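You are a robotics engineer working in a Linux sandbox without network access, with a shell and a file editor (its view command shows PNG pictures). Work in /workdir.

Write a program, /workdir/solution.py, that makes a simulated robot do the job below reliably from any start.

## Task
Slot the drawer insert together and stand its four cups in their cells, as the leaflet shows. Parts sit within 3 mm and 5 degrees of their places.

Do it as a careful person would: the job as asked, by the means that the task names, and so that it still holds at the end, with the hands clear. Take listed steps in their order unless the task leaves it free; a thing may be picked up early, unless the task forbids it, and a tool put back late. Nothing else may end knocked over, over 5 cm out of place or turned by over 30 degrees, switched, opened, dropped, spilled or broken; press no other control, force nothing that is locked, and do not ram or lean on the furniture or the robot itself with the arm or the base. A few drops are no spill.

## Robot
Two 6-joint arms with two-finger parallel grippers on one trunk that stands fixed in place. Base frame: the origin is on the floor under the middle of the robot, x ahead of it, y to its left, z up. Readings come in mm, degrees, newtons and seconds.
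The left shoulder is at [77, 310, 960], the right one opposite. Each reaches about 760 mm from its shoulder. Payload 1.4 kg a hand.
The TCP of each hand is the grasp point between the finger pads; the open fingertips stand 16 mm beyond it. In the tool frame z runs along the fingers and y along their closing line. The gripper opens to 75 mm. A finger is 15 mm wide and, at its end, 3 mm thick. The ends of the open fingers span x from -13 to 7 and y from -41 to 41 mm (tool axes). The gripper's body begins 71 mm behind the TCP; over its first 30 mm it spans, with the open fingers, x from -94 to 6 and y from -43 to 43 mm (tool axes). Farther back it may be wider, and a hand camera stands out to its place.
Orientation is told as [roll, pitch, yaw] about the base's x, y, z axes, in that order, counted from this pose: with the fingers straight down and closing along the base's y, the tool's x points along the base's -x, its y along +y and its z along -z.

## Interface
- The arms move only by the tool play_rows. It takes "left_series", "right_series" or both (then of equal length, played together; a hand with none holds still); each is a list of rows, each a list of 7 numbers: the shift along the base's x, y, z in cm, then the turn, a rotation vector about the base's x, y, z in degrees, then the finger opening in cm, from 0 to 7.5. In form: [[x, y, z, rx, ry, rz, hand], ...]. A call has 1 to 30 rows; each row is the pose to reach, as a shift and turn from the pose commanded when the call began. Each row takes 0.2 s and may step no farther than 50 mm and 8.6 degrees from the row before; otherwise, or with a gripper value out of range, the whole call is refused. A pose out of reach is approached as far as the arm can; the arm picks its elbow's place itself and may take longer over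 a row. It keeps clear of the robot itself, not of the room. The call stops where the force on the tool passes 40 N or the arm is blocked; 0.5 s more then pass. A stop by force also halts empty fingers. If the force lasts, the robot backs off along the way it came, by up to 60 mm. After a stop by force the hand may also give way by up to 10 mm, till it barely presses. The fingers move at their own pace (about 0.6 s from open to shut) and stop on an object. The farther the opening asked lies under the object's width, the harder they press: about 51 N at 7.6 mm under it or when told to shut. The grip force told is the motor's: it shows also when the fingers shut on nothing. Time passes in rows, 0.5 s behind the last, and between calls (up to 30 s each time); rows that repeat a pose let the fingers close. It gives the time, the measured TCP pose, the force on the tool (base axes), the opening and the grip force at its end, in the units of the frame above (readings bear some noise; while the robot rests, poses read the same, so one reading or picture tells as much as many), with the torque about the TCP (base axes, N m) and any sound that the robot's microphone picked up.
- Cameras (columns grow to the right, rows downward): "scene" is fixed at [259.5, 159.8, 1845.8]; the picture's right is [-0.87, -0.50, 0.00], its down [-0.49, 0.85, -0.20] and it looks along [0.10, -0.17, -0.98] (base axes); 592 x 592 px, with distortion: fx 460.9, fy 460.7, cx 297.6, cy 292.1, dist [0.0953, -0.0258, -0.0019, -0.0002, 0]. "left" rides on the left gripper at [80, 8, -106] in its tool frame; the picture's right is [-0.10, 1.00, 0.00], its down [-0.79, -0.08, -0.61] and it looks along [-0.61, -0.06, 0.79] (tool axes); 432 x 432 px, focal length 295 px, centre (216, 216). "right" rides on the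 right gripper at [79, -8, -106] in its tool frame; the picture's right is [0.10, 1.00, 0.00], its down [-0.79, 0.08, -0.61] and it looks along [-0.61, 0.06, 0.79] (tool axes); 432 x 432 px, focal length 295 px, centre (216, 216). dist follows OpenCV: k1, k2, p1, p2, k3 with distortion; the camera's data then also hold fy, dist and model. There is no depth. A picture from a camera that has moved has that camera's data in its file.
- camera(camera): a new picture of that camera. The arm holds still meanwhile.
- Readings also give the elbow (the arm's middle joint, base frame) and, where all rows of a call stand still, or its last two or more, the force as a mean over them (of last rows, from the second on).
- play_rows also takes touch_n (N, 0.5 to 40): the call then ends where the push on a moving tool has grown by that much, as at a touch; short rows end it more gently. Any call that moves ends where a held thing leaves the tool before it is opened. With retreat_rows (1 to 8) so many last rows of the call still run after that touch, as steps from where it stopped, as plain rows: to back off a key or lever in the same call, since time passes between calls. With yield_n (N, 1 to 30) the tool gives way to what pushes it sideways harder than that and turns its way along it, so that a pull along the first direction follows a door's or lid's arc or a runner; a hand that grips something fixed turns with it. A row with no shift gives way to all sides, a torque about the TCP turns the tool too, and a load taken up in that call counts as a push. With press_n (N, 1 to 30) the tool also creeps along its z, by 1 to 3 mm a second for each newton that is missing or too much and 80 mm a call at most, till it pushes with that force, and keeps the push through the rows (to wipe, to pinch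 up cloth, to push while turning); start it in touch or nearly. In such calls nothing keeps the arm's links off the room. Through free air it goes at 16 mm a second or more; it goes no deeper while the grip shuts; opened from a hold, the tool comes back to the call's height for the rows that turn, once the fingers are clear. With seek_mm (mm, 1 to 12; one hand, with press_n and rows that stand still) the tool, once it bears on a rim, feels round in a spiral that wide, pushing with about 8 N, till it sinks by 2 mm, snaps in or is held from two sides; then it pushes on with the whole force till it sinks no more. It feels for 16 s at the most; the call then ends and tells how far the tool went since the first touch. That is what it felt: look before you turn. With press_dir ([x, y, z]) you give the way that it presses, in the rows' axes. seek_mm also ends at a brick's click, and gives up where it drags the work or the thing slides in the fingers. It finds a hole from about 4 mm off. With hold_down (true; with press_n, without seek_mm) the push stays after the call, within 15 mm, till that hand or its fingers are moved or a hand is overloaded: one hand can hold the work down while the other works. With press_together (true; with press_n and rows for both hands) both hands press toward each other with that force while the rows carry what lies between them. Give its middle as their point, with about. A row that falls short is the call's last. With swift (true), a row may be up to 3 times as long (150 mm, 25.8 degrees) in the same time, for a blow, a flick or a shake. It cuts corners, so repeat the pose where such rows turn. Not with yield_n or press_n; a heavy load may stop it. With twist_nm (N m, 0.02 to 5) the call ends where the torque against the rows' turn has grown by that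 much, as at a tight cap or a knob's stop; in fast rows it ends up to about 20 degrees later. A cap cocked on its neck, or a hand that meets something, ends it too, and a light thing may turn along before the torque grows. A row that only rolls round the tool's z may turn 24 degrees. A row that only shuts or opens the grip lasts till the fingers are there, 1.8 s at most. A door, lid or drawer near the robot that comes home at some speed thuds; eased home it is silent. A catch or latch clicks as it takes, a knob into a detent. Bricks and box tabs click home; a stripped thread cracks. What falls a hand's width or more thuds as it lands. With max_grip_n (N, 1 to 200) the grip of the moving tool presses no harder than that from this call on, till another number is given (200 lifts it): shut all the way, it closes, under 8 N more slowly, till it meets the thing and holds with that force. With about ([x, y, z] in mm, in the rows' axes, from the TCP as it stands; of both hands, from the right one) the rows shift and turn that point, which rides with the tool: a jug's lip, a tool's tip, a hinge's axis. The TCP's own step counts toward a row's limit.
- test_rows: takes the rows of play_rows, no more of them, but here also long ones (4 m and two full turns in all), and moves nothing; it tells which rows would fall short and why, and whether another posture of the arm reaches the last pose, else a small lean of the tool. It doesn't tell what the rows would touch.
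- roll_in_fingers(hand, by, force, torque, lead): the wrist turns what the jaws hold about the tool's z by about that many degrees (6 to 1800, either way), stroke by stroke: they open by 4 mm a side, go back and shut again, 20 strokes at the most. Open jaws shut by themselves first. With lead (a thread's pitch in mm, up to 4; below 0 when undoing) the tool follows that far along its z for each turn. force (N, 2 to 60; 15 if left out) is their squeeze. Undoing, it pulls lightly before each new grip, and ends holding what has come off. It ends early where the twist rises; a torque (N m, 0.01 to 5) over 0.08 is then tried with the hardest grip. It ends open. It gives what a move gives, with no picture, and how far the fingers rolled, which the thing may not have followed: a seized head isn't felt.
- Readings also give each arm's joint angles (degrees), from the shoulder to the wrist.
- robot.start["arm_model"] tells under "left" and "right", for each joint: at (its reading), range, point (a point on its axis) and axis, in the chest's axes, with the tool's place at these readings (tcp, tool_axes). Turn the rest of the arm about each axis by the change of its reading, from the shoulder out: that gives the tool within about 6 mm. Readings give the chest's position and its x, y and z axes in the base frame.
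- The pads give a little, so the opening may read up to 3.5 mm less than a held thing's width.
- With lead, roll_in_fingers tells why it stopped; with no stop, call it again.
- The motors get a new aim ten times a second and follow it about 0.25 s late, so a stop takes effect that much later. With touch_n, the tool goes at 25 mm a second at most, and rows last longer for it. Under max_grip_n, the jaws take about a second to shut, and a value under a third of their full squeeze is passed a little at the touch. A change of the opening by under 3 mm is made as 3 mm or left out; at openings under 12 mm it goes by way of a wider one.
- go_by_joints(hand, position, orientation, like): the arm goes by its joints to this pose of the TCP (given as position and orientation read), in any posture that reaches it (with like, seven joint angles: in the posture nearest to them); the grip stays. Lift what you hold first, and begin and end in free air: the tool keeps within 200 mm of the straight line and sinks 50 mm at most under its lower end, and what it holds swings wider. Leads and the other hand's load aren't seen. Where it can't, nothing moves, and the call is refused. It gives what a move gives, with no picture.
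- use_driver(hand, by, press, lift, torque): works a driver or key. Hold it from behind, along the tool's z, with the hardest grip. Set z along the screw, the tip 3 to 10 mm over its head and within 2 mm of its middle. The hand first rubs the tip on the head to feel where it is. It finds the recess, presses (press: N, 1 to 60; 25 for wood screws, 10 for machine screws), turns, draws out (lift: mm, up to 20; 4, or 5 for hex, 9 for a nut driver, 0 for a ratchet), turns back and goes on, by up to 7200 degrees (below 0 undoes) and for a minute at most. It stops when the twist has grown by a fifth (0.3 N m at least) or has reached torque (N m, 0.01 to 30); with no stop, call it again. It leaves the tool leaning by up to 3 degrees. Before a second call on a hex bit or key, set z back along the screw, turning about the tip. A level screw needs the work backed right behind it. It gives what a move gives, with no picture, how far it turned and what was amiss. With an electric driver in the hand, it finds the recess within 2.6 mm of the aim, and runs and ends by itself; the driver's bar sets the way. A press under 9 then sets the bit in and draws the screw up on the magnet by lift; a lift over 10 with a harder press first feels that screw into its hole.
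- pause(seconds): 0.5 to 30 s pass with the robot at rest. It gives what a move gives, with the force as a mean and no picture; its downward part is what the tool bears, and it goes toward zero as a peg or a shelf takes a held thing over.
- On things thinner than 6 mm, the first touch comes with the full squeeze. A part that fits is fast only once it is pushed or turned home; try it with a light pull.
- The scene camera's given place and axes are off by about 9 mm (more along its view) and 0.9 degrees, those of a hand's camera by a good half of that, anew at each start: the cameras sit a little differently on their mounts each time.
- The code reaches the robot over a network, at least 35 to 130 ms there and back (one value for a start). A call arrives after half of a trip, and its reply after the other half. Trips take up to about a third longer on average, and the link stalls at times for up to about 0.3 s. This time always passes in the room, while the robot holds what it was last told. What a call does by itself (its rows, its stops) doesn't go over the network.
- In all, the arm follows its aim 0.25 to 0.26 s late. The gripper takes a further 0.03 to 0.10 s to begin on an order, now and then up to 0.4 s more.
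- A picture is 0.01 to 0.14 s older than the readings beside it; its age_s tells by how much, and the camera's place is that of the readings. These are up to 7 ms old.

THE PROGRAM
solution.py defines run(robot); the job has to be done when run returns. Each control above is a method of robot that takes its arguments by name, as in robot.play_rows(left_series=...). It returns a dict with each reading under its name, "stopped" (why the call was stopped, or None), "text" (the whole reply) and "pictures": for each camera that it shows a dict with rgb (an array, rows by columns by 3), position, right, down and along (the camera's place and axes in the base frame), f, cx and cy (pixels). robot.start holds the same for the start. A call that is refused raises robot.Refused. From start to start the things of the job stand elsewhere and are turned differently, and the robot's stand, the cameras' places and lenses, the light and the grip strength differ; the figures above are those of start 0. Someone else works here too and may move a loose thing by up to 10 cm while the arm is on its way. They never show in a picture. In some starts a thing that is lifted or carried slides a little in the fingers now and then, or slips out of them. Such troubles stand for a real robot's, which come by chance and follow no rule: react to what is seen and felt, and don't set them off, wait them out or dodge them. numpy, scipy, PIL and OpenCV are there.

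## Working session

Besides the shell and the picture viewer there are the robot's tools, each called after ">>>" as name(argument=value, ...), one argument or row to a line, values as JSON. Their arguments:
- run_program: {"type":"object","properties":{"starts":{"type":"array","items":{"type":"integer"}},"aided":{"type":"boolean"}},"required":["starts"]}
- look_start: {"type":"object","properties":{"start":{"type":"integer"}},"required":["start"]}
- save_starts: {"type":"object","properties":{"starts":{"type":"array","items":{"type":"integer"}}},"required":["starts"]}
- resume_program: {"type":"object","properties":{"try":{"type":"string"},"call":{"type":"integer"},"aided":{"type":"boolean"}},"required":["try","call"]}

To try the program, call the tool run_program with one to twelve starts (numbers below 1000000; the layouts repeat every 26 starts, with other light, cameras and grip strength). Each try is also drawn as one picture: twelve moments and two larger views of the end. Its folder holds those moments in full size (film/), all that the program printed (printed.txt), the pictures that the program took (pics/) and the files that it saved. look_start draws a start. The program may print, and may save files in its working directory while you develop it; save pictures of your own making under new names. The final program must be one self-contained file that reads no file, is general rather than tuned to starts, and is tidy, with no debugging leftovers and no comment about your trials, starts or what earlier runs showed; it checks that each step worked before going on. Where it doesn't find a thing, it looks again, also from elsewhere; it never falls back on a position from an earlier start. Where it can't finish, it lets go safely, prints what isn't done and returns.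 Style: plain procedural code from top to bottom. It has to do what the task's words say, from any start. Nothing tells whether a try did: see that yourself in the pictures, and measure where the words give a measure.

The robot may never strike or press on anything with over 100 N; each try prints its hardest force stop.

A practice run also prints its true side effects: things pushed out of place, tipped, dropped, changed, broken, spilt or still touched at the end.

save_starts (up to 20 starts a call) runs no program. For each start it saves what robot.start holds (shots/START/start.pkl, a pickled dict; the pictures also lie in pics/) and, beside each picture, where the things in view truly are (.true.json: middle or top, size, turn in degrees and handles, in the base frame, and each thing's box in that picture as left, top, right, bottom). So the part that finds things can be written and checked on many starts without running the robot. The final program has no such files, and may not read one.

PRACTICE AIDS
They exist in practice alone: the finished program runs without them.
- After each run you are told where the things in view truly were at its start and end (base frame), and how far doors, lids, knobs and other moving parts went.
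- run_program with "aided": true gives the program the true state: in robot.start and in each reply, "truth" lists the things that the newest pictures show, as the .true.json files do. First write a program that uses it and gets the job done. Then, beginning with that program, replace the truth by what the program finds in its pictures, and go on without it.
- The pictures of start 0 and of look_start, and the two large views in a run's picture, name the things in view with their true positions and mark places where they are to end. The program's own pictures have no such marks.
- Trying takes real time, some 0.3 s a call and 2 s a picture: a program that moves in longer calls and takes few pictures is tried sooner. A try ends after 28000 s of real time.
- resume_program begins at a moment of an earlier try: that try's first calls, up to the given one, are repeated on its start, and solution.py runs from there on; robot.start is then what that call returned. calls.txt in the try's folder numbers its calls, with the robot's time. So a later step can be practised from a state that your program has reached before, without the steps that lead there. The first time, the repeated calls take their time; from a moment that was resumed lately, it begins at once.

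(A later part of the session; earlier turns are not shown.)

```bash
cd /workdir && cat src/d_vision.py src/e_motion.py
```

```text
# ---------------------------------------------------------------- seeing

CHANNELS = np.array([[1 / 3, 1 / 3, 1 / 3], [1.6, -1.6, 0], [0.5, 0.5, -1]]).T   # brightness and two hues


def project(picture, points):
    """Pixels of points that are given in the camera's axes."""
    z = np.maximum(points[..., 2], 1e-3)
    x, y = points[..., 0] / z, points[..., 1] / z
    if picture.get("dist") is not None:
        k1, k2, p1, p2, k3 = picture["dist"]
        r = np.minimum(x * x + y * y, 1.5)
        x, y = x * k + 2 * p1 * x * y + p2 * (r + 2 * x * x), y * k + p1 * (r + 2 * y * y) + 2 * p2 * x * y
    return np.stack([picture["f"] * x + picture["cx"], picture.get("fy", picture["f"]) * y + picture["cy"]], -1)


def rays(picture, pixels):
    K = np.array([[picture["f"], 0, picture["cx"]], [0, picture.get("fy", picture["f"]), picture["cy"]], [0, 0, 1]])
    dist = picture.get("dist")
    flat = cv2.undistortPoints(pixels.reshape(-1, 1, 2), K, None if dist is None else np.asarray(dist, float))
    return np.c_[flat.reshape(-1, 2), np.ones(len(flat))]


def hand_solids(hand, T, gap):
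    """Point clouds whose hulls hold the fingers, the gripper, its motor and its camera."""
    fingers = [(FINGER + [0, gap / 2, 0]) * [1, s, 1] for s in (1, -1)]
    rest = [GRIPPER_BODY, corners([-80, -8, -36, 36, -200, -110]), corners([-10, 98, -18, 18, -124, -90]) + [0, 8 * SIDE[hand], 0]]
    return [carry(T, cloud) for cloud in fingers + rest]


def robot_mask(view):
    """The pixels that the robot itself may cover."""
    picture, to_camera = view["picture"], inv(where(view["camera"]))
    mask = np.zeros(picture["rgb"].shape[:2], np.uint8)
    for hand in HANDS:
        clouds = hand_solids(hand, where(hand), arms[hand]["gap"])
        if view["camera"] == hand + " camera":
            clouds = clouds[:3]
        else:
            joints = chain(hand, true_joints(hand, arms[hand]["q"], now["x"]))[1]
            cube = corners([-40, 40] * 3)
            clouds += [np.vstack([a + cube, b + cube]) for a, b in zip(joints[1:4], joints[2:5])]
        for cloud in clouds:
            points = carry(to_camera, cloud)
            front, behind = points[points[:, 2] > 8][:, None], points[points[:, 2] <= 8][None]
            if len(front):
                cut = front + (behind - front) * ((front[..., 2:] - 8) / (front[..., 2:] - behind[..., 2:]))
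                pixels = project(picture, np.vstack([front[:, 0], cut.reshape(-1, 3)]))
                cv2.fillConvexPoly(mask, cv2.convexHull(np.clip(pixels, -2e4, 2e4).astype(np.int32)), 1)
    return cv2.dilate(mask, np.ones((9, 9), np.uint8)) > 0


def snap(camera):
    """Take a picture; the view is good for as long as the arms stand still."""
    reply = now["robot"].camera(camera=camera)
    take_readings(reply)
    if camera in HANDS:
        loosen(camera, [0.08, 0.08, 0.08, 0.03, 0.03, 0.03])
    picture = reply["pictures"][camera]
    view = {"camera": camera + " camera", "picture": picture, "rgb": picture["rgb"].astype(np.float32)}
    view["mask"] = robot_mask(view)
    return view


def solids(x):
    return {name: where(name, x) for name, thing in things.items()
            if thing["shape"] is not None and len(thing["shape"]["boxes"]) and not thing.get("lost")}


def cast(origin, directions, poses):
    """How far each ray goes, and roughly what colour (as a logarithm) it meets there."""
    reach, colour = np.full(len(directions), np.inf), np.full((len(directions), 3), np.nan)
    for name, T in poses.items():
        shape = things[name]["shape"]
        start, along = carry(inv(T), origin), directions @ T[:3, :3]
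        step = 1 / np.where(np.abs(along) < 1e-9, 1e-9, along)
        low, high = shape["boxes"][:, 0::2] - start, shape["boxes"][:, 1::2] - start
        a, b = low.min(0) * step, high.max(0) * step
        near = np.flatnonzero(np.minimum(a, b).max(1) <= np.maximum(a, b).min(1))
        a, b = low * step[near, None], high * step[near, None]
        entry = np.minimum(a, b)
        t = entry.max(2)
        t[(t > np.maximum(a, b).min(2)) | (t < 0)] = np.inf
        first = np.arange(len(near)), t.argmin(1)
        hit = t[first] < reach[near]
        t, face, near = t[first][hit], entry[first][hit].argmax(1), near[hit]
        shade = 0.6 * (1 - np.abs(T[2, face])) + 0.6 * inside(shape["dark"], start + along[near] * t[:, None])
        reach[near], colour[near] = t, shape["colour"] - shade[:, None]
    return reach, colour


def visible_edges(view, name, x, poses):
    """The pieces of a thing's edges that should show in the view, and how they should look."""
    shape, picture = things[name]["shape"], view["picture"]
    T, camera = where(name, x), where(view["camera"], x)
    to_camera = inv(camera) @ T
    middles, spans = shape["middles"].copy(), shape["spans"]
    rounded = np.flatnonzero(shape["radii"])
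    outward = np.cross(middles[rounded] - inv(to_camera)[:3, 3], [0, 0, 1])
    outward *= (np.sign((outward * middles[rounded]).sum(1)) / norm(outward, axis=1))[:, None]
    usable = np.ones(len(middles), bool)
    usable[rounded] = (outward[:, :2] * middles[rounded, :2] >= 0).all(1)
    middles[rounded] += outward * shape["radii"][rounded, None]
    a, b = (project(picture, carry(to_camera, middles + s * spans)) for s in (-1, 1))
    size = view["mask"].shape[0]
    usable &= (carry(to_camera, middles)[:, 2] > 25) & (norm(b - a, axis=1) > 1.5)
    usable &= (np.minimum(a, b).min(1) > 3) & (np.maximum(a, b).max(1) < size - 4)
    own_fingers = not len(shape["boxes"])
    if not own_fingers:
        for end in (a, b):
            column, row = np.clip(end, 0, size - 1).astype(int).T
            usable &= ~view["mask"][row, column]
    k = np.flatnonzero(usable)
    ends = carry(T, np.vstack([middles[k] - 0.7 * spans[k], middles[k] + 0.7 * spans[k]]))
    k = k[(cast(camera[:3, 3], ends - camera[:3, 3], poses)[0].reshape(2, -1) > 0.998).all(0)]
    if not len(k):
        return None
    points = carry(to_camera, middles[k])
    pixels, tangent = project(picture, points), (b - a)[k] / 2
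    normal = tangent[:, ::-1] * [-1, 1] / norm(tangent, axis=1)[:, None]
    beside = pixels + np.array([-2.2, -0.4, 0.4, 2.2])[:, None, None] * normal
    colour = cast(camera[:3, 3], rays(picture, beside) @ camera[:3, :3].T, {} if own_fingers else poses)[1].reshape(4, -1, 3)
    alone = np.nan_to_num(np.abs(colour[0] - colour[1]) + np.abs(colour[2] - colour[3])).sum(1) < 0.05
    slope = np.stack([((project(picture, points + 0.1 * axis) - pixels) * normal).sum(1) * 10
                      for axis in to_camera[:3, :3].T], 1)
    return {"pixels": pixels, "tangent": tangent, "normal": normal, "alone": alone | (shape["radii"][k] > 0),
            "contrast": np.nan_to_num(colour[2] - colour[1]) @ CHANNELS, "index": k,
            "weight": np.clip(norm(tangent, axis=1) / 3, 0.3, 1),
            "slope": np.c_[slope, np.radians(np.cross(middles[k], slope))]}


def edge_strength(view, edges, offsets, spread):
    """At each offset across each piece: how much it looks like that edge, and the plain gradient."""
    grid = (edges["pixels"][:, None, None] + offsets[:, None, None] * edges["normal"][:, None, None]
            + np.linspace(-1, 1, 7)[:, None] * edges["tangent"][:, None, None]).astype(np.float32)
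    strips = cv2.remap(view["rgb"], grid.reshape(len(grid), -1, 2), None, cv2.INTER_LINEAR,
                       borderMode=cv2.BORDER_REPLICATE).reshape(len(grid), len(offsets), 7, 3)
    tones = np.log(strips + 15) @ CHANNELS
    steps = tones[:, spread:] - tones[:, :-spread]
    step, scatter = steps.mean(2), np.sqrt(steps.var(2).sum(2))
    size, expected = norm(step, axis=2), norm(edges["contrast"], axis=1)[:, None]
    agreement = (step * edges["contrast"][:, None]).sum(2) / (size * expected + 1e-6)
    against = np.clip((expected - 0.15) / 0.3, 0, 1) * np.clip(0.6 - agreement, 0, 1)
    plain = norm((strips[:, spread:] - strips[:, :-spread]).mean(2), axis=2)
    return size * size / (size + 0.7 * scatter + 1e-6) * (1 - 0.85 * against), plain


def all_edges(view, slopes, x):
    """The visible edges of several things, with their slopes taken to the fit's unknowns."""
    poses, found = solids(x), []
    for i, (name, slope) in enumerate(slopes.items()):
        edges = visible_edges(view, name, x, poses)
        if edges:
            found.append({**edges, "slope": edges["slope"] @ slope, "owner": np.full(len(edges["index"]), i)})
    return {key: np.concatenate([edges[key] for edges in found]) for key in found[0]} if found else None


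def rough_fits(view, edges):
    """The few best alignments within the uncertainty, by a random search from coarse to fine."""
    J, random = edges["slope"], now["random"]
    spread = np.sqrt((J * J).sum(1).mean())
    reach = int(np.clip(3.5 * spread + 5, 8, 80))
    strength = edge_strength(view, edges, np.arange(-reach - 1.0, reach + 2), 2)[0]
    peaks = np.where(strength >= maximum_filter1d(strength, 3, axis=1), strength / (strength + 0.12), 0)
    scales, ways = np.linalg.eigh(J.T @ J / len(J))
    scales = np.maximum(scales, 1e-9)
    trials = random.normal(size=(2500, J.shape[1])) * 1.25
    trials[0] = 0
    offsets, blur = np.arange(-reach, reach + 1), max(spread / 3.5, 1)
    while True:
        near = np.minimum(peaks @ np.exp(-0.5 * ((offsets[:, None] - offsets) / blur) ** 2), 1)
        gain = np.log(0.25 + 0.75 * near / (near.mean(1, keepdims=True) + 0.08)) * edges["weight"][:, None]
        gain = np.pad(gain, ((0, 0), (1, 1)), constant_values=-0.3).astype(np.float32)
        for _ in range(2):
            columns = np.clip(np.rint(trials @ J.T).astype(int) + reach + 1, 0, 2 * reach + 2)
            scores = gain[np.arange(len(J)), columns].sum(1) - (trials ** 2).sum(1)
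            kept, rest = [], np.argsort(-scores)[:500]
            while len(rest) and len(kept) < 12:
                kept.append(rest[0])
                rest = rest[((trials[rest] - trials[rest[0]]) @ ways) ** 2 @ scales > (1.2 * blur) ** 2]
            best, scores = trials[kept], scores[kept]
            jitter = random.normal(size=(70 * len(best), J.shape[1])) * random.uniform(0.3, 1, (70 * len(best), 1))
            trials = np.vstack([best, np.repeat(best, 70, 0) + (jitter * np.minimum(0.5 * blur / np.sqrt(scales), 0.6)) @ ways.T])
        if blur <= 1:
            return best[scores > scores[0] - 0.3 * abs(scores[0]) - 3][:4]
        blur = max(1, blur * 0.6)


def fine_fit(view, slopes, basis, u, windows):
    """Robust least squares on the nearest picture edges, to a fraction of a pixel."""
    for window in windows:
        edges = all_edges(view, slopes, now["x"] + basis @ u)
        if edges is None:
            return None
        offsets = np.arange(-window - 1.5, window + 1.6, 0.5)
        strength, plain = edge_strength(view, edges, offsets, 4)
        offsets = offsets[2:-2]
        strength *= np.pad((plain[:, 1:-1] >= plain[:, 2:]) & (plain[:, 1:-1] > plain[:, :-2]), ((0, 0), (1, 1)))
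        rows = np.arange(len(strength))
        k = np.clip((strength * np.exp(-0.5 * (offsets / window) ** 2)).argmax(1), 1, len(offsets) - 2)
        before, top, after = (plain[rows, k + d] for d in (-1, 0, 1))
        offset = offsets[k] + 0.25 * np.clip((before - after) / np.minimum(before - 2 * top + after, -1e-6), -1, 1)
        clear = strength[rows, k] ** 2 / (strength[rows, k] ** 2 + 0.08 ** 2)
        trust = clear * edges["weight"] * np.where(edges["alone"], 1, 0.25) / 0.6 ** 2
        J, change = edges["slope"], np.zeros(len(u))
        for scale in (0.6 * window, 0.4 * window, 0.6, 0.6):
            weight = trust / (1 + ((offset - J @ change) / scale) ** 2) ** 2
            information = J.T @ (J * weight[:, None]) + np.eye(len(u))
            change = np.linalg.solve(information, J.T @ (weight * offset) - u)
        u = u + change
    support = clear * np.exp(-0.5 * ((offset - J @ change) / 0.8) ** 2)
    return {"u": u, "covariance": inv(information), "score": (support - 0.3).sum() - 0.5 * u @ u,
            "count": support.sum(), "share": support.mean(), "edges": edges, "support": support}


def match(view, names):
    """The best fit of some things to a view. The filter stays as it is."""
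    H = np.vstack([sensitivity(name, view["camera"]) for name in names])
    scales, ways = np.linalg.eigh(H @ now["P"] @ H.T)
    basis = now["P"] @ H.T @ ways[:, scales > 1e-6] / np.sqrt(scales[scales > 1e-6])
    slopes = dict(zip(names, np.split(H @ basis, len(names))))
    edges = all_edges(view, slopes, now["x"])
    if edges is None:
        return None
    fits = [fine_fit(view, slopes, basis, u, (4, 2.5)) for u in [np.zeros(basis.shape[1]), *rough_fits(view, edges)]]
    fits = [fit for fit in fits if fit]
    fit = fits and fine_fit(view, slopes, basis, max(fits, key=lambda f: f["score"])["u"], (2, 1.5))
    return {**fit, "basis": basis} if fit else None


def accept(fit):
    basis = fit["basis"]
    now["x"] = now["x"] + basis @ fit["u"]
    now["P"] = now["P"] - basis @ (np.eye(len(fit["u"])) - fit["covariance"]) @ basis.T


def observe(view, names, count=12, share=0.5):
    """Fit things to a view and tell the filter, if enough of their edges are found."""
    fit = match(view, names)
    good = fit is not None and fit["count"] >= count and fit["share"] >= share
    trace_fit(view, names, fit, good)  #DEV
    if good:
        accept(fit)
    return good


# ---------------------------------------------------------------- moving

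# How far each joint's command has to lead before the joint follows, going up and going down.
FRICTION = np.array([[0.4, 1.15, 0.75, 0.65, 0.65, 0.7], [0.4, 1.65, 0.9, 0.75, 0.7, 0.65]])
STIFFNESS = np.array([1.2, 1.2, 1.2, 0.18, 0.18, 0.18])   # N m for a degree


def play(commands, **options):
    """Play lists of commanded poses, one list a hand. False if the robot stopped short."""
    length = max(len(poses) for poses in commands.values())
    tracks = {hand: [arms[hand]["command"]] for hand in commands}
    for k in range(length):
        steps = {hand: (tracks[hand][-1], poses[min(k, len(poses) - 1)]) for hand, poses in commands.items()}
        n = int(max(max(norm(difference(*s)[:3]) / 48, norm(difference(*s)[3:]) / 8.3) for s in steps.values())) + 1
        for hand, (a, b) in steps.items():
            tracks[hand] += [between(a, b, (i + 1) / n) for i in range(n)]
    for first in range(1, len(next(iter(tracks.values()))), 30):
        series = {}
        for hand, track in tracks.items():
            origin = arms[hand]["command"]
            series[hand + "_series"] = [[*map(float, (T[:3, 3] - origin[:3, 3]) / 10),
                                         *map(float, turn_vector(T[:3, :3] @ origin[:3, :3].T)),
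                                         float(arms[hand]["opening"]) / 10] for T in track[first:first + 30]]
            arms[hand]["command"] = track[first:first + 30][-1]
        reply = now["robot"].play_rows(**series, **options)
        take_readings(reply)
        if reply["stopped"]:
            note("STOPPED", reply["stopped"])  #DEV
            for hand in tracks:
                arms[hand]["command"] = read_pose(reply, hand)
            return False
    return True


def follow(paths, free=True):
    """Move along lists of joint angles, leading each joint by its friction.

    In free air, what is left over at the end corrects the friction for the next move.
    """
    commands, ends = {}, {}
    for hand, path in paths.items():
        arm = arms[hand]
        up, down = arm["band"]
        lead = np.clip(solve_joints(hand, arm["command"])[0] - arm["q"], -down, up)
        path = np.vstack([path, path[-1], path[-1]])
        turning_point, direction, commands[hand] = arm["q"], np.zeros(6), []
        for k, q in enumerate(path):
            step = path[min(k + 1, len(path) - 1)] - turning_point
            moves = (step * direction > 0) | (np.abs(step) > 0.07)
            direction = np.where(moves, np.sign(step), direction)
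            turning_point = turning_point + moves * step
            lead = np.where(direction > 0, up, np.where(direction < 0, -down, lead))
            aim = np.where(direction != 0, q, arm["q"]) + lead
            commands[hand].append(chain(hand, aim)[2])
        ends[hand] = (arm["q"], aim, direction)
    done = play(commands)
    for hand, (before, aim, direction) in ends.items():
        for j in np.flatnonzero(direction) if done and free else ():
            band, way = arms[hand]["band"], int(direction[j] < 0)
            lag = direction[j] * (aim[j] - arms[hand]["q"][j])
            share = 0.3 if abs(arms[hand]["q"][j] - before[j]) > 10 else 0.6
            band[way, j] = np.clip(band[way, j] + share * (lag - band[way, j]), 0.3 * FRICTION[way, j], 1.7 * FRICTION[way, j] + 0.2)
    return done


def eased(n):
    return (1 - np.cos(np.pi * np.arange(1, n + 1) / n)) / 2


def swing(goals):
    """Go through free air by the joints; goals maps each hand to its tool's true pose."""
    ends = {hand: joints_for(hand, T)[0] for hand, T in goals.items()}
    n = int(max(max(norm(difference(where(hand), T)[:3]) / 28, np.abs(ends[hand] - arms[hand]["q"]).max() / 5)
                for hand, T in goals.items())) + 3
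    return follow({hand: arms[hand]["q"] + np.outer(eased(n), q - arms[hand]["q"]) for hand, q in ends.items()})


def slide(hand, *goals, pace=10, free=True):
    """Move the tool on straight lines through true poses, by about pace mm a row."""
    path, start = [], where(hand)
    for goal in goals:
        d = difference(start, goal)
        n = int((norm(d[:3]) + 3 * norm(d[3:])) / pace) + 1
        path += [joints_for(hand, between(start, goal, share))[0] for share in eased(n)]
        start = goal
    return follow({hand: np.clip(path, JOINT_LOW - [0, 0, 4, 2, 2, 3], JOINT_HIGH + 2)}, free)


def settle(hand, goal, within=1.0, tries=3):
    """Close the last millimetres to a true pose."""
    for _ in range(tries):
        d = difference(where(hand), goal)
        if norm(d[:3]) < within and norm(d[3:]) < 0.35 * within:
            break
        slide(hand, goal, pace=6)


def set_opening(hand, opening, force=None):
    arms[hand]["opening"] = opening
    options = {} if force is None else {"max_grip_n": force}
    play({hand: [arms[hand]["command"]] * 6}, **options)


# ---------------------------------------------------------------- where to look from

HAND_BALLS = np.array([[0, 0, 0, 25], [-12, 0, -38, 48], [-44, 0, -88, 66], [-44, 0, -160, 52], [30, 0, -112, 30], [80, 0, -106, 34]])


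def reachable(hand, T, stretch=502):
    q, reach = joints_for(hand, T)
    return reach < stretch and (q > JOINT_LOW).all() and (q < JOINT_HIGH).all()


def arm_balls(hand, T):
    """Balls that cover the arm with its tool at T, each as middle and radius."""
    joints = chain(hand, solve_joints(hand, T)[0])[1]
    links = [[*(a + share * (b - a)), 48] for a, b in zip(joints[1:3], joints[2:4]) for share in (0.25, 0.5, 0.75, 1)]
    return np.vstack([np.c_[carry(T, HAND_BALLS[:, :3]), HAND_BALLS[:, 3]], links])


def clearance(balls, others):
    return (norm(balls[:, None, :3] - others[:, :3], axis=2) - balls[:, 3:] - others[:, 3]).min()


def view_pose(hand, target, yaw, slant, distance):
    """The tool's pose from which its camera sees the target, at that slant from the vertical, clear of the fingers."""
    sight = tool_pose((0, 0, 0), yaw, slant)[:3, 2]
    return tool_pose(target - distance * sight, yaw, slant - 21) @ pose([-80, -8 * SIDE[hand], 106])


def viewpoint(hand, points, yaw, slant, distance, busy=()):
    """The tool's pose nearest to the wished view that sees the points past the other arm's busy poses."""
    points = np.atleast_2d(points)
    others = np.vstack([arm_balls(OTHER[hand], T) for T in busy or [where(OTHER[hand])]])
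    changes = [(a, b, c) for a in range(-75, 76, 15) for b in range(-30, 31, 10) for c in range(0, 241, 40)]
    for a, b, c in sorted(changes, key=lambda v: norm(np.divide(v, [30, 15, 70]))):
        T = view_pose(hand, points.mean(0), yaw + a, slant + b, distance + c)
        if not 20 < slant + b < 72 or T[2, 3] < TABLE_Z + 125 or T[0, 3] < 200 or not reachable(hand, T, 495):
            continue
        lens = carry(T, [80, 0, -106])
        sights = np.array([[*(lens + share * (p - lens)), 0] for p in points for share in np.arange(0.2, 0.7, 0.1)])
        if clearance(arm_balls(hand, T), others) > 40 and clearance(sights, others) > 0:
            return T
    raise GiveUp("found no place to look from")
```

```bash
cd /workdir && cat src/f_find.py src/z_dev.py dev/x3.py dev/build.py dev/replay.py dev/views.py dev/m2.py dev/lib.py dev/mt.py
```

```text
# ---------------------------------------------------------------- finding the parts

RACK = {"long 1": -68, "short 1": -34, "long 2": 0, "short 2": 34, "long 3": 68}   # places across the rack
CELL = 2.0   # mm to a pixel of a plan view


def plan_view(view, z, region):
    """The picture laid onto the level plane z, as logarithms: rows run along x, columns along y."""
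    x, y = np.meshgrid(np.arange(region[0], region[1], CELL), np.arange(region[2], region[3], CELL), indexing="ij")
    points = carry(inv(where(view["camera"])), np.stack([x, y, np.full_like(x, z)], -1))
    pixels = project(view["picture"], points).astype(np.float32)
    hidden = cv2.remap(view["mask"].astype(np.uint8), pixels, None, cv2.INTER_NEAREST, borderValue=1) > 0
    tones = np.log(cv2.remap(view["rgb"], pixels, None, cv2.INTER_LINEAR) + 15)
    hidden |= points[..., 2] < 20
    tones[hidden] = np.median(tones[~hidden], 0) if (~hidden).any() else 0
    return tones


def stencil(patches, yaw, radius):
    """A filter that sums the means over some groups of rectangles, each with its weight."""
    grid = np.arange(-radius, radius + 0.01, CELL / 2)
    points = np.stack(np.meshgrid(grid, grid, [0.0], indexing="ij"), -1).reshape(-1, 3) @ turn([0, 0, yaw])
    total, taken = np.zeros(len(points)), np.zeros(len(points), bool)
    for weight, rectangles in patches:
        part = inside(np.array([[*r, -1, 1] for r in rectangles], float), points) & ~taken
        total += weight * part / part.sum()
        taken |= part
    return 4 * cv2.blur(total.reshape(len(grid), -1), (2, 2))[::2, ::2]


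def scan(view, z, region, channel, patches, yaws, number=1, apart=40):
    """The best places for a pattern on the level plane z, each as score, x, y and yaw."""
    radius = int(max(np.hypot(max(map(abs, r[:2])), max(map(abs, r[2:]))) for _, group in patches for r in group) / CELL + 1) * CELL
    wider = np.add(region, [-radius, radius, -radius, radius])
    plan = (plan_view(view, z, wider) @ channel).astype(np.float32)
    scores = np.array([cv2.matchTemplate(plan, stencil(patches, yaw, radius).astype(np.float32), cv2.TM_CCORR) for yaw in yaws])
    best, found = scores.max(0), []
    for _ in range(number):
        i, j = np.unravel_index(best.argmax(), best.shape)
        found.append((best[i, j], region[0] + CELL * i, region[2] + CELL * j, yaws[scores[:, i, j].argmax()]))
        cv2.circle(best, (int(j), int(i)), int(apart / CELL), -9, -1)
    return found


def square(x, y):
    return [(-x, x, -y, y)]


def set_on_table(name, x, y, yaw, shape, spread=4):
    put(name, None, pose([x, y, TABLE_Z], [0, 0, yaw]), [spread, spread, 0.1, 0.03, 0.03, spread / 2], shape)
    things[name]["lost"] = False


def spot_frame(view):
    patches = [(1, square(FRAME_X, FRAME_Y)), (-1, square(FRAME_X + 16, FRAME_Y + 16))]
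    _, x, y, yaw = scan(view, TABLE_Z + FRAME_H, (360, 680, -280, 280), [1.0, -0.6, -0.2], patches, np.arange(-24, 25, 3))[0]
    set_on_table("frame", x, y, yaw, frame_shape(), 6)
    release_from_view("frame")
    return observe(view, ["frame"], 50)


def release_from_view(name):
    """A thing that was just spotted in a picture is no surer than that camera's own pose."""
    loosen(name, [14, 14, 0, 0, 0, 1])


def divider_shape(name):
    if name.startswith("long"):
        return board_shape(142, 50, BIRCH, [BAR_X], 11, SHORT_GROOVES, 25)
    return board_shape(122, 50, BIRCH, LONG_GROOVES, 25, [], 0)


def spot_rack(view):
    y = where("frame")[1, 3]
    tops = [(-divider_shape(name)["half"], divider_shape(name)["half"], v - 3, v + 3) for name, v in RACK.items()]
    _, x, y, yaw = scan(view, TABLE_Z + 50, (420, 640, y + 170, y + 380), [0.3, 0.7, 0], [(1, tops), (-1, square(150, 85))],
                        np.arange(-10, 11, 2))[0]
    rails = [[u - 12, u + 12, *part, 0, 12] for u in (-90, 90) for part in spaced(82, RACK.values(), 7)]
    set_on_table("rack", x, y, yaw, make_shape(rails, BIRCH), 6)
    for name, v in RACK.items():
        put(name, "rack", pose([0, v, 0]), [2, 0.5, 0.1, 1, 0.05, 0.2], divider_shape(name))
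    release_from_view("rack")
    return observe(view, list(RACK), 40, 0.4)


import pickle, time, os, traceback
np.set_printoptions(precision=2, suppress=True, linewidth=200)
DEV = {"log": [], "calls": [], "n": 0, "draw": False, "ims": [], "views": []}
def note(*a):
    DEV["log"].append("[%d %.0fs] " % (len(DEV["calls"]), now["reply"]["time_s"]) + " ".join(("%.2f" % x) if isinstance(x, float) else str(x) for x in a))
def overlay(view, fit, k=2):
    im = cv2.resize(view["picture"]["rgb"], None, fx=k, fy=k, interpolation=cv2.INTER_CUBIC)[..., ::-1].copy()
    m = cv2.resize(view["mask"].astype(np.uint8), None, fx=k, fy=k, interpolation=0)
    cv2.drawContours(im, cv2.findContours(m, cv2.RETR_LIST, cv2.CHAIN_APPROX_SIMPLE)[0], -1, (255, 80, 0), 1)
    if fit:
        f = lambda q: tuple(np.rint(((q + .5) * k - .5) * 16).astype(int).tolist())
        for p, t, s in zip(fit["edges"]["pixels"], fit["edges"]["tangent"], fit["support"]):
            cv2.line(im, f(p - t * .7), f(p + t * .7), (0, 255, 0) if s > .4 else (255, 0, 255), 1, cv2.LINE_AA, 4)
    return im
def trace_fit(view, names, fit, good):
    note("  fit", view["camera"][:-7], names, "OK" if good else "BAD", *(["n %.0f share %.2f |u| %.1f" % (fit["count"], fit["share"], norm(fit["u"]))] if fit else []))
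    if DEV["draw"]:
        DEV["ims"].append((len(DEV["calls"]), view["camera"][:-7], names, good, cv2.imencode(".jpg", overlay(view, fit))[1]))
class Recorder:
    def __init__(s, robot):
        s.r = robot; s.start = robot.start; s.Refused = robot.Refused; DEV["start"] = s.slim(robot.start)
    def slim(s, rep):
        return {**{k: v for k, v in rep.items() if k != "pictures"}, "pictures": {c: {k: v for k, v in p.items() if k != "rgb"} for c, p in rep.get("pictures", {}).items()}}
    def __getattr__(s, name):
        def call(**kw):
            rep = getattr(s.r, name)(**kw); DEV["calls"].append((name, kw, s.slim(rep))); return rep
        return call
_run = run
def run(robot):
    t = time.process_time()
    try: _run(Recorder(robot))
    except Exception: DEV["log"].append(traceback.format_exc()); print(traceback.format_exc()[-600:])
    DEV["log"].append("cpu %.0f" % (time.process_time() - t))
    if not DEV.get("replay"):
        open("log.txt", "w").write("\n".join(DEV["log"]) + "\n")
        pickle.dump((DEV["start"], DEV["calls"]), open("calls.pkl", "wb"))
SEATS = {"short 1": pose([78, 0, FLOOR], [0, 0, -90]), "short 2": pose([15, 0, FLOOR], [0, 0, -90]),
         "long 1": pose([0, -60.5, FLOOR]), "long 2": pose([0, 0, FLOOR]), "long 3": pose([0, 60.5, FLOOR])}

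def look(hand, names, count=12, share=0.5):
    return observe(snap(hand), names, count, share)

def rel(name):
    d = difference(where("frame") @ SEATS[name], where(name))
    H = sensitivity(name, "frame")
    note("   ", name, "vs seat", d, "sd", np.sqrt(np.diag(H @ now["P"] @ H.T)), "F", np.array(now["reply"]["left_ft_force"]))
    return d

def run(robot):
    begin(robot)
    for h in HANDS:
        observe(snap(h), [h + " fingers"], 30, .55)
    v = snap("scene"); spot_frame(v); spot_rack(v)
    swing({"left": viewpoint("left", carry(where("rack"), [0, 0, 50]), -20, 35, 300), "right": viewpoint("right", carry(where("frame"), [-60, -40, 50]), 45, 45, 330)})
    look("left", list(RACK)); look("right", ["frame"])
    h = "right"
    grip = lambda z: where("frame") @ tool_pose((-144, 0, z), 90, 15)
    swing({h: grip(130)}); look(h, ["frame"])
    slide(h, grip(90)); look(h, ["frame"])
    set_opening(h, 36); settle(h, grip(90))
    slide(h, grip(44)); settle(h, grip(44))
    set_opening(h, 0)
    home = where("frame")
    goal = pose([435, where("rack")[1, 3] - 240, TABLE_Z])
    slide(h, goal @ inv(home) @ grip(44), pace=6, free=False)
    set_opening(h, 36)
    set_on_table("frame", goal[0, 3], goal[1, 3], 0, None)
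    slide(h, raised(where(h), 90)); set_opening(h, 75)
    look(h, ["frame"])
    h, w = "left", "right"
    placed = []
    for name, seat in SEATS.items():
        note("=====", name)
        half = things[name]["shape"]["half"]
        grip = tool_pose((-35 if half < 130 else -35, 0, 38), 0, 28)
        B = lambda dx, lift, tilt: where("frame") @ seat @ pose([dx, 0, lift], [0, tilt, 0])
        busy = [B(0, lift, 0) @ grip for lift in (0, 90)]
        ends = carry(B(0, 0, 0), [[-half, 0, 55], [half, 0, 55]])
        V = viewpoint(w, ends, 20 if half < 130 else 75, 50, 300, busy)
        note("observer", V[:3, 3], *joints_for(w, V), "worker", *joints_for(h, busy[0]))
        swing({h: raised(where(name) @ grip, 90)})
        swing({w: V})
        rack = [n for n in RACK if things[n]["parent"] == "rack"]
        look(h, rack)
        slide(h, raised(where(name) @ grip, 42)); look(h, rack)
        set_opening(h, 22); settle(h, raised(where(name) @ grip, 42))
        slide(h, where(name) @ grip); settle(h, where(name) @ grip)
        set_opening(h, 0); note("gap", arms[h]["gap"])
        d = difference(where(name) @ grip, where(h)); note("grip error", d)
        G = inv(where(h)) @ where(name)
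        x = G[:3, 0] * [1, 0, 1]; x /= norm(x)
        G[:3, :3] = np.array([x, [0, 1, 0], np.cross(x, [0, 1, 0])]).T; G[1, 3] = 0
        put(name, h, G, [1.5, .4, 1.5, .5, .8, .4])
        slide(h, raised(where(h), 30), raised(where(h), 110), pace=14)
        look(h, [name]); note("in hand", difference(inv(grip), inv(where(h)) @ where(name)))
        tool = lambda T: T @ inv(where(name)) @ where(h)
        swing({h: tool(B(0, 95, 0))})
        look(h, ["frame", name] + placed); look(w, ["frame", name] + placed); rel(name)
        first = 1 if half < 130 else -1
        tilt = 3 * first
        rise = half * np.radians(3)
        for k in range(2):
            T = tool(B(-1.3 * first, 56 + rise, tilt)); slide(h, T); settle(h, T); rel(name)
            look(w, ["frame", name] + placed); look(h, ["frame", name] + placed); rel(name)
        for dx, lift, t in ((-1.3 * first, 43 + rise, tilt), (3 * first, 43 + rise, tilt), (2 * first, 40, 0), (0, 28, 0), (0, 15, 0), (0, -3, 0)):
            slide(h, tool(B(dx, lift, t)), pace=4, free=False); note("  to", dx, lift, t); rel(name)
            loosen("frame", [.3, .3, 0, 0, 0, .1]); loosen(name, [.2, .05, .2, .1, .3, .1])
            look(w, ["frame", name] + placed); rel(name)
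        set_opening(h, 22)
        attach(name, "frame", [.5, .5, 1, .5, .5, .2])
        slide(h, raised(where(h), 90)); set_opening(h, 75)
        placed.append(name)
        look(w, ["frame"] + placed); rel(name)
"""build.py [final] [extra files...]: concatenate src into solution.py"""
import sys,glob,os,re
args=sys.argv[1:]; final='final' in args; extra=[a for a in args if a!='final']
files=[f for f in sorted(glob.glob('/workdir/src/[a-y]_*.py'))]
src=''.join(open(f).read() for f in files+extra)
if final:
    src=''.join(l for l in src.splitlines(True) if not l.rstrip().endswith('#DEV')).rstrip()+'\n'
else:
    src+='\n'+open('/workdir/src/z_dev.py').read()
open('/workdir/solution.py','w').write(src); compile(src,'solution.py','exec'); print(len(src.splitlines()),'lines')
"""replay.py run [solution]: rerun a try offline on its recorded replies, drawing the fits to /workdir/pics/r/"""
import sys,glob,pickle,cv2,os,shutil,importlib.util,numpy as np
class Done(BaseException): pass
def folder(k):
    a,_,b=str(k).partition('_'); return sorted(glob.glob(f'/workdir/runs/{int(a):03d}_start{b or "*"}'))[0]
class Replay:
    Refused=RuntimeError
    def __init__(s,d,upto=10**9):
        s.d=d; start,s.calls=pickle.load(open(d+'/calls.pkl','rb')); s.i=0; s.upto=upto; s.files=dict(zip([i for i,c in enumerate(s.calls,1) if c[2]['pictures']],[f for f in sorted(glob.glob(d+'/pics/*.png'),key=lambda f:int(os.path.basename(f).split('_')[0])) if '/000_' not in f])); s.start=s.fill(start,0)
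    def fill(s,rep,i):
        rep=dict(rep); rep['pictures']={c:{**p,'rgb':cv2.imread(s.files[i] if i else f'{s.d}/pics/000_{c}.png')[...,::-1].copy()} for c,p in rep['pictures'].items()}; return rep
    def __getattr__(s,name):
        def call(**kw):
            if s.i>=min(len(s.calls),s.upto): raise Done()
            n,k,rep=s.calls[s.i]; s.i+=1
            if n!=name or k.get('camera')!=kw.get('camera'): print('diverged at',s.i,n,name); raise Done()
            return s.fill(rep,s.i)
        return call
def module(path):
    spec=importlib.util.spec_from_file_location('sol',path); S=importlib.util.module_from_spec(spec); spec.loader.exec_module(S); return S
def replay(k,path=None,upto=10**9,draw=True):
    d=folder(k); S=module(path or d+'/solution.py'); S.DEV['draw']=draw; S.DEV['replay']=True
    try: S.run(Replay(d,upto))
    except Done: pass
    return S
def dump(S):
    shutil.rmtree('/workdir/pics/r',ignore_errors=True); os.makedirs('/workdir/pics/r')
    for j,(i,c,names,good,jpg) in enumerate(S.DEV['ims']):
        open(f'/workdir/pics/r/{i:03d}_{c}_{j}{"" if good else "_BAD"}.jpg','wb').write(jpg.tobytes())
if __name__=='__main__':
    S=replay(sys.argv[1],sys.argv[2] if len(sys.argv)>2 and sys.argv[2]!='-' else None,int(sys.argv[3]) if len(sys.argv)>3 else 10**9); dump(S)
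    open('/workdir/pics/r/log.txt','w').write('\n'.join(S.DEV['log'])+'\n'); print(len(S.DEV['ims']),'fits')
"""collect (view, filter state) of every picture of a recorded try"""
import replay,copy,numpy as np
def collect(k,path=None,upto=10**9):
    d=replay.folder(k); S=replay.module(path or d+'/solution.py'); S.DEV['replay']=True; V=[]; snap=S.snap; last=[None]
    def state(): return copy.deepcopy(({k:v for k,v in S.now.items() if k!='robot'},S.things,S.arms))
    R=replay.Replay(d,upto); tr=S.take_readings
    def snap2(c):
        v=snap(c); V.append({'call':R.i,'view':v,'state':state()}); return v
    S.snap=snap2; ob=S.observe
    def ob2(*a,**k):
        g=ob(*a,**k); V[-1]['after']=state(); return g
    S.observe=ob2
    try: S.run(R)
    except replay.Done: pass
    S.observe=ob; S.snap=snap
    return S,V,R
def restore(S,st):
    st=copy.deepcopy(st); S.now.update(st[0]); S.things.clear(); S.things.update(st[1]); S.arms.clear(); S.arms.update(st[2])
import views,mt,cv2,numpy as np
from numpy.linalg import norm
def shape(S,colour,a,b,f,r,z0=0):
    c=a-r; e=min(f,a)-.3; w=c+.3*r-(a-f)
    boxes,pieces,radii=[[-w,w,-w,w,0,2]],[],[]
    for s in(1,-1):
        boxes+=[[*sorted([s*e,s*(e-2)]),-w,w,0,60],[-w,w,*sorted([s*e,s*(e-2)]),0,60],[*sorted([s*a,s*b]),-c,c,60,66],[-c,c,*sorted([s*a,s*b]),60,66]]
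    kind=[]
    for k in range(4):
        R=S.turn([0,0,90*k])
        for j,(x,z) in enumerate(((a,66),(b,66),(f,z0))):
            p=S.cut_up(R@[x,-c+2,z],R@[x,c-2,z],8); pieces+=p; kind+=[j]*len(p)
        radii+=[0]*(len(pieces)-len(radii)); cf=f-r
        p=S.cut_up(R@[cf,cf,0],R@[c,c,66],9)[1:-1]; pieces+=p; kind+=[3,3,4,4,4][:len(p)]; radii+=[r]*len(p)
    sh=S.make_shape(boxes,S.CUP_COLOURS[colour],pieces,[[-b-.1,b+.1,-b-.1,b+.1,0,65.9]],radii); sh['kind']=np.array(kind); return sh
D=[];hol=[]
for k in('9_77','9_60','9_37','9_90','9_46','9_54'):
    S,V,R=views.collect(k); T=R.start['T']; y0=[t for t in T if 'bar' in t['name']][0]['centre'][1]+160
    for v in V:
        if v['view']['camera']!='right camera' or v['call']<8: continue
        views.restore(S,v.get('after',v['state']))
        if v['call'] in(9,11) and len(hol)<8:
            S.CELL=.25; p=S.plan_view({**v['view'],'mask':v['view']['mask']*0},750,(395,655,y0-190,y0-130)); im=np.clip((np.exp(p)-15)*1.3,0,255).astype(np.uint8)[...,::-1].copy()
            for y in range(0,240,20): cv2.line(im,(y,0),(y,8 if y!=120 else 20),(0,255,255))
            for x in range(0,1040,40): cv2.line(im,(0,x),(8 if x!=520 else 30,x),(0,255,255))
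            hol.append(im)
        for t in T:
            if 'cup' not in t['name']: continue
            S.set_on_table('cup',*t['centre'][:2],t['yaw'],shape(S,t['name'].split()[0],26,24,24.5,6),3); S.things['cup']['shape']=shape(S,t['name'].split()[0],26,24,24.5,6)
            f=S.match(v['view'],['cup']); d=norm(S.where('cup')[:3,3]-S.where('right camera')[:3,3])
            if f and f['count']>20 and d<400:
                import copy; D.append((S,v['view'],copy.deepcopy(({k:x for k,x in S.now.items() if k!='robot'},S.things,S.arms)),f,t['name'].split()[0]))
cv2.imwrite('/workdir/pics/h.png',np.hstack(hol)); print(len(D))
def score(*p,ims=None):
    tot=[];K=[];Su=[]
    for S,view,st,f,col in D:
        views.restore(S,st); S.things['cup']['shape']=sh=shape(S,col,*p); H=S.sensitivity('cup',view['camera'])
        g=S.fine_fit(view,{'cup':H@f['basis']},f['basis'],f['u'],(3,2,1.5)); tot.append(g['score']); K+=list(sh['kind'][g['edges']['index']]); Su+=list(g['support'])
        if ims is not None: ims.append(cv2.getRectSubPix(S.overlay(view,g,5),(600,600),tuple(map(float,g['edges']['pixels'].mean(0)*5))))
    K=np.array(K);Su=np.array(Su); return np.mean(tot),[(Su[K==j].mean().round(2),(K==j).sum()) for j in range(5)]
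p=[26,24,24.5,6.]
for it in range(2):
  for j,st in enumerate((.3,.3,.6,1)):
    c=[(score(*[x+d*st*(i==j) for i,x in enumerate(p)])[0],d) for d in(-2,-1,0,1,2)]; p[j]+=max(c)[1]*st; print(j,p,np.round([x[0] for x in c],1))
ims=[];print(score(*p,ims=ims)); mt.mont(ims[::2][:12],'/workdir/pics/m.png',6,310)
import pickle,glob,json,os,sys
def load(files,extra=''):
    src=''.join(open('/workdir/src/'+f).read() for f in files)+extra+'\n'+open('/workdir/src/z_dev.py').read()
    open('/tmp/_sol.py','w').write(src); sys.path.insert(0,'/tmp'); import _sol; return _sol
class Shot:
    Refused=RuntimeError
    def __init__(s,n): s.start=pickle.load(open(f'/workdir/shots/{n}/start.pkl','rb'))
    def camera(s,camera): return s.start
def truth(n):
    T={}
    for c in ['scene','left','right']:
        for t in json.load(open(f'/workdir/shots/{n}/pics/000_{c}.true.json'))['things']:
            if 'mailer' not in t['name']: T[(t['name'],tuple(t['centre']))]=t
    return list(T.values())
import sys,cv2,numpy as np,glob,os
def mont(files,out,cols=3,size=432,crop=None):
    ims=[]
    for f in files:
        im=cv2.imread(f) if isinstance(f,str) else f
        im=cv2.resize(im,(size,size),interpolation=cv2.INTER_CUBIC)
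        if isinstance(f,str): cv2.putText(im,os.path.basename(f)[:-4],(4,16),0,.5,(0,255,255),1)
        ims.append(im)
    while len(ims)%cols: ims.append(np.zeros_like(ims[0]))
    cv2.imwrite(out,np.vstack([np.hstack(ims[i:i+cols]) for i in range(0,len(ims),cols)]))
if __name__=='__main__':
    mont(sys.argv[3:],'/workdir/pics/m.png',int(sys.argv[1]),int(sys.argv[2]))
```

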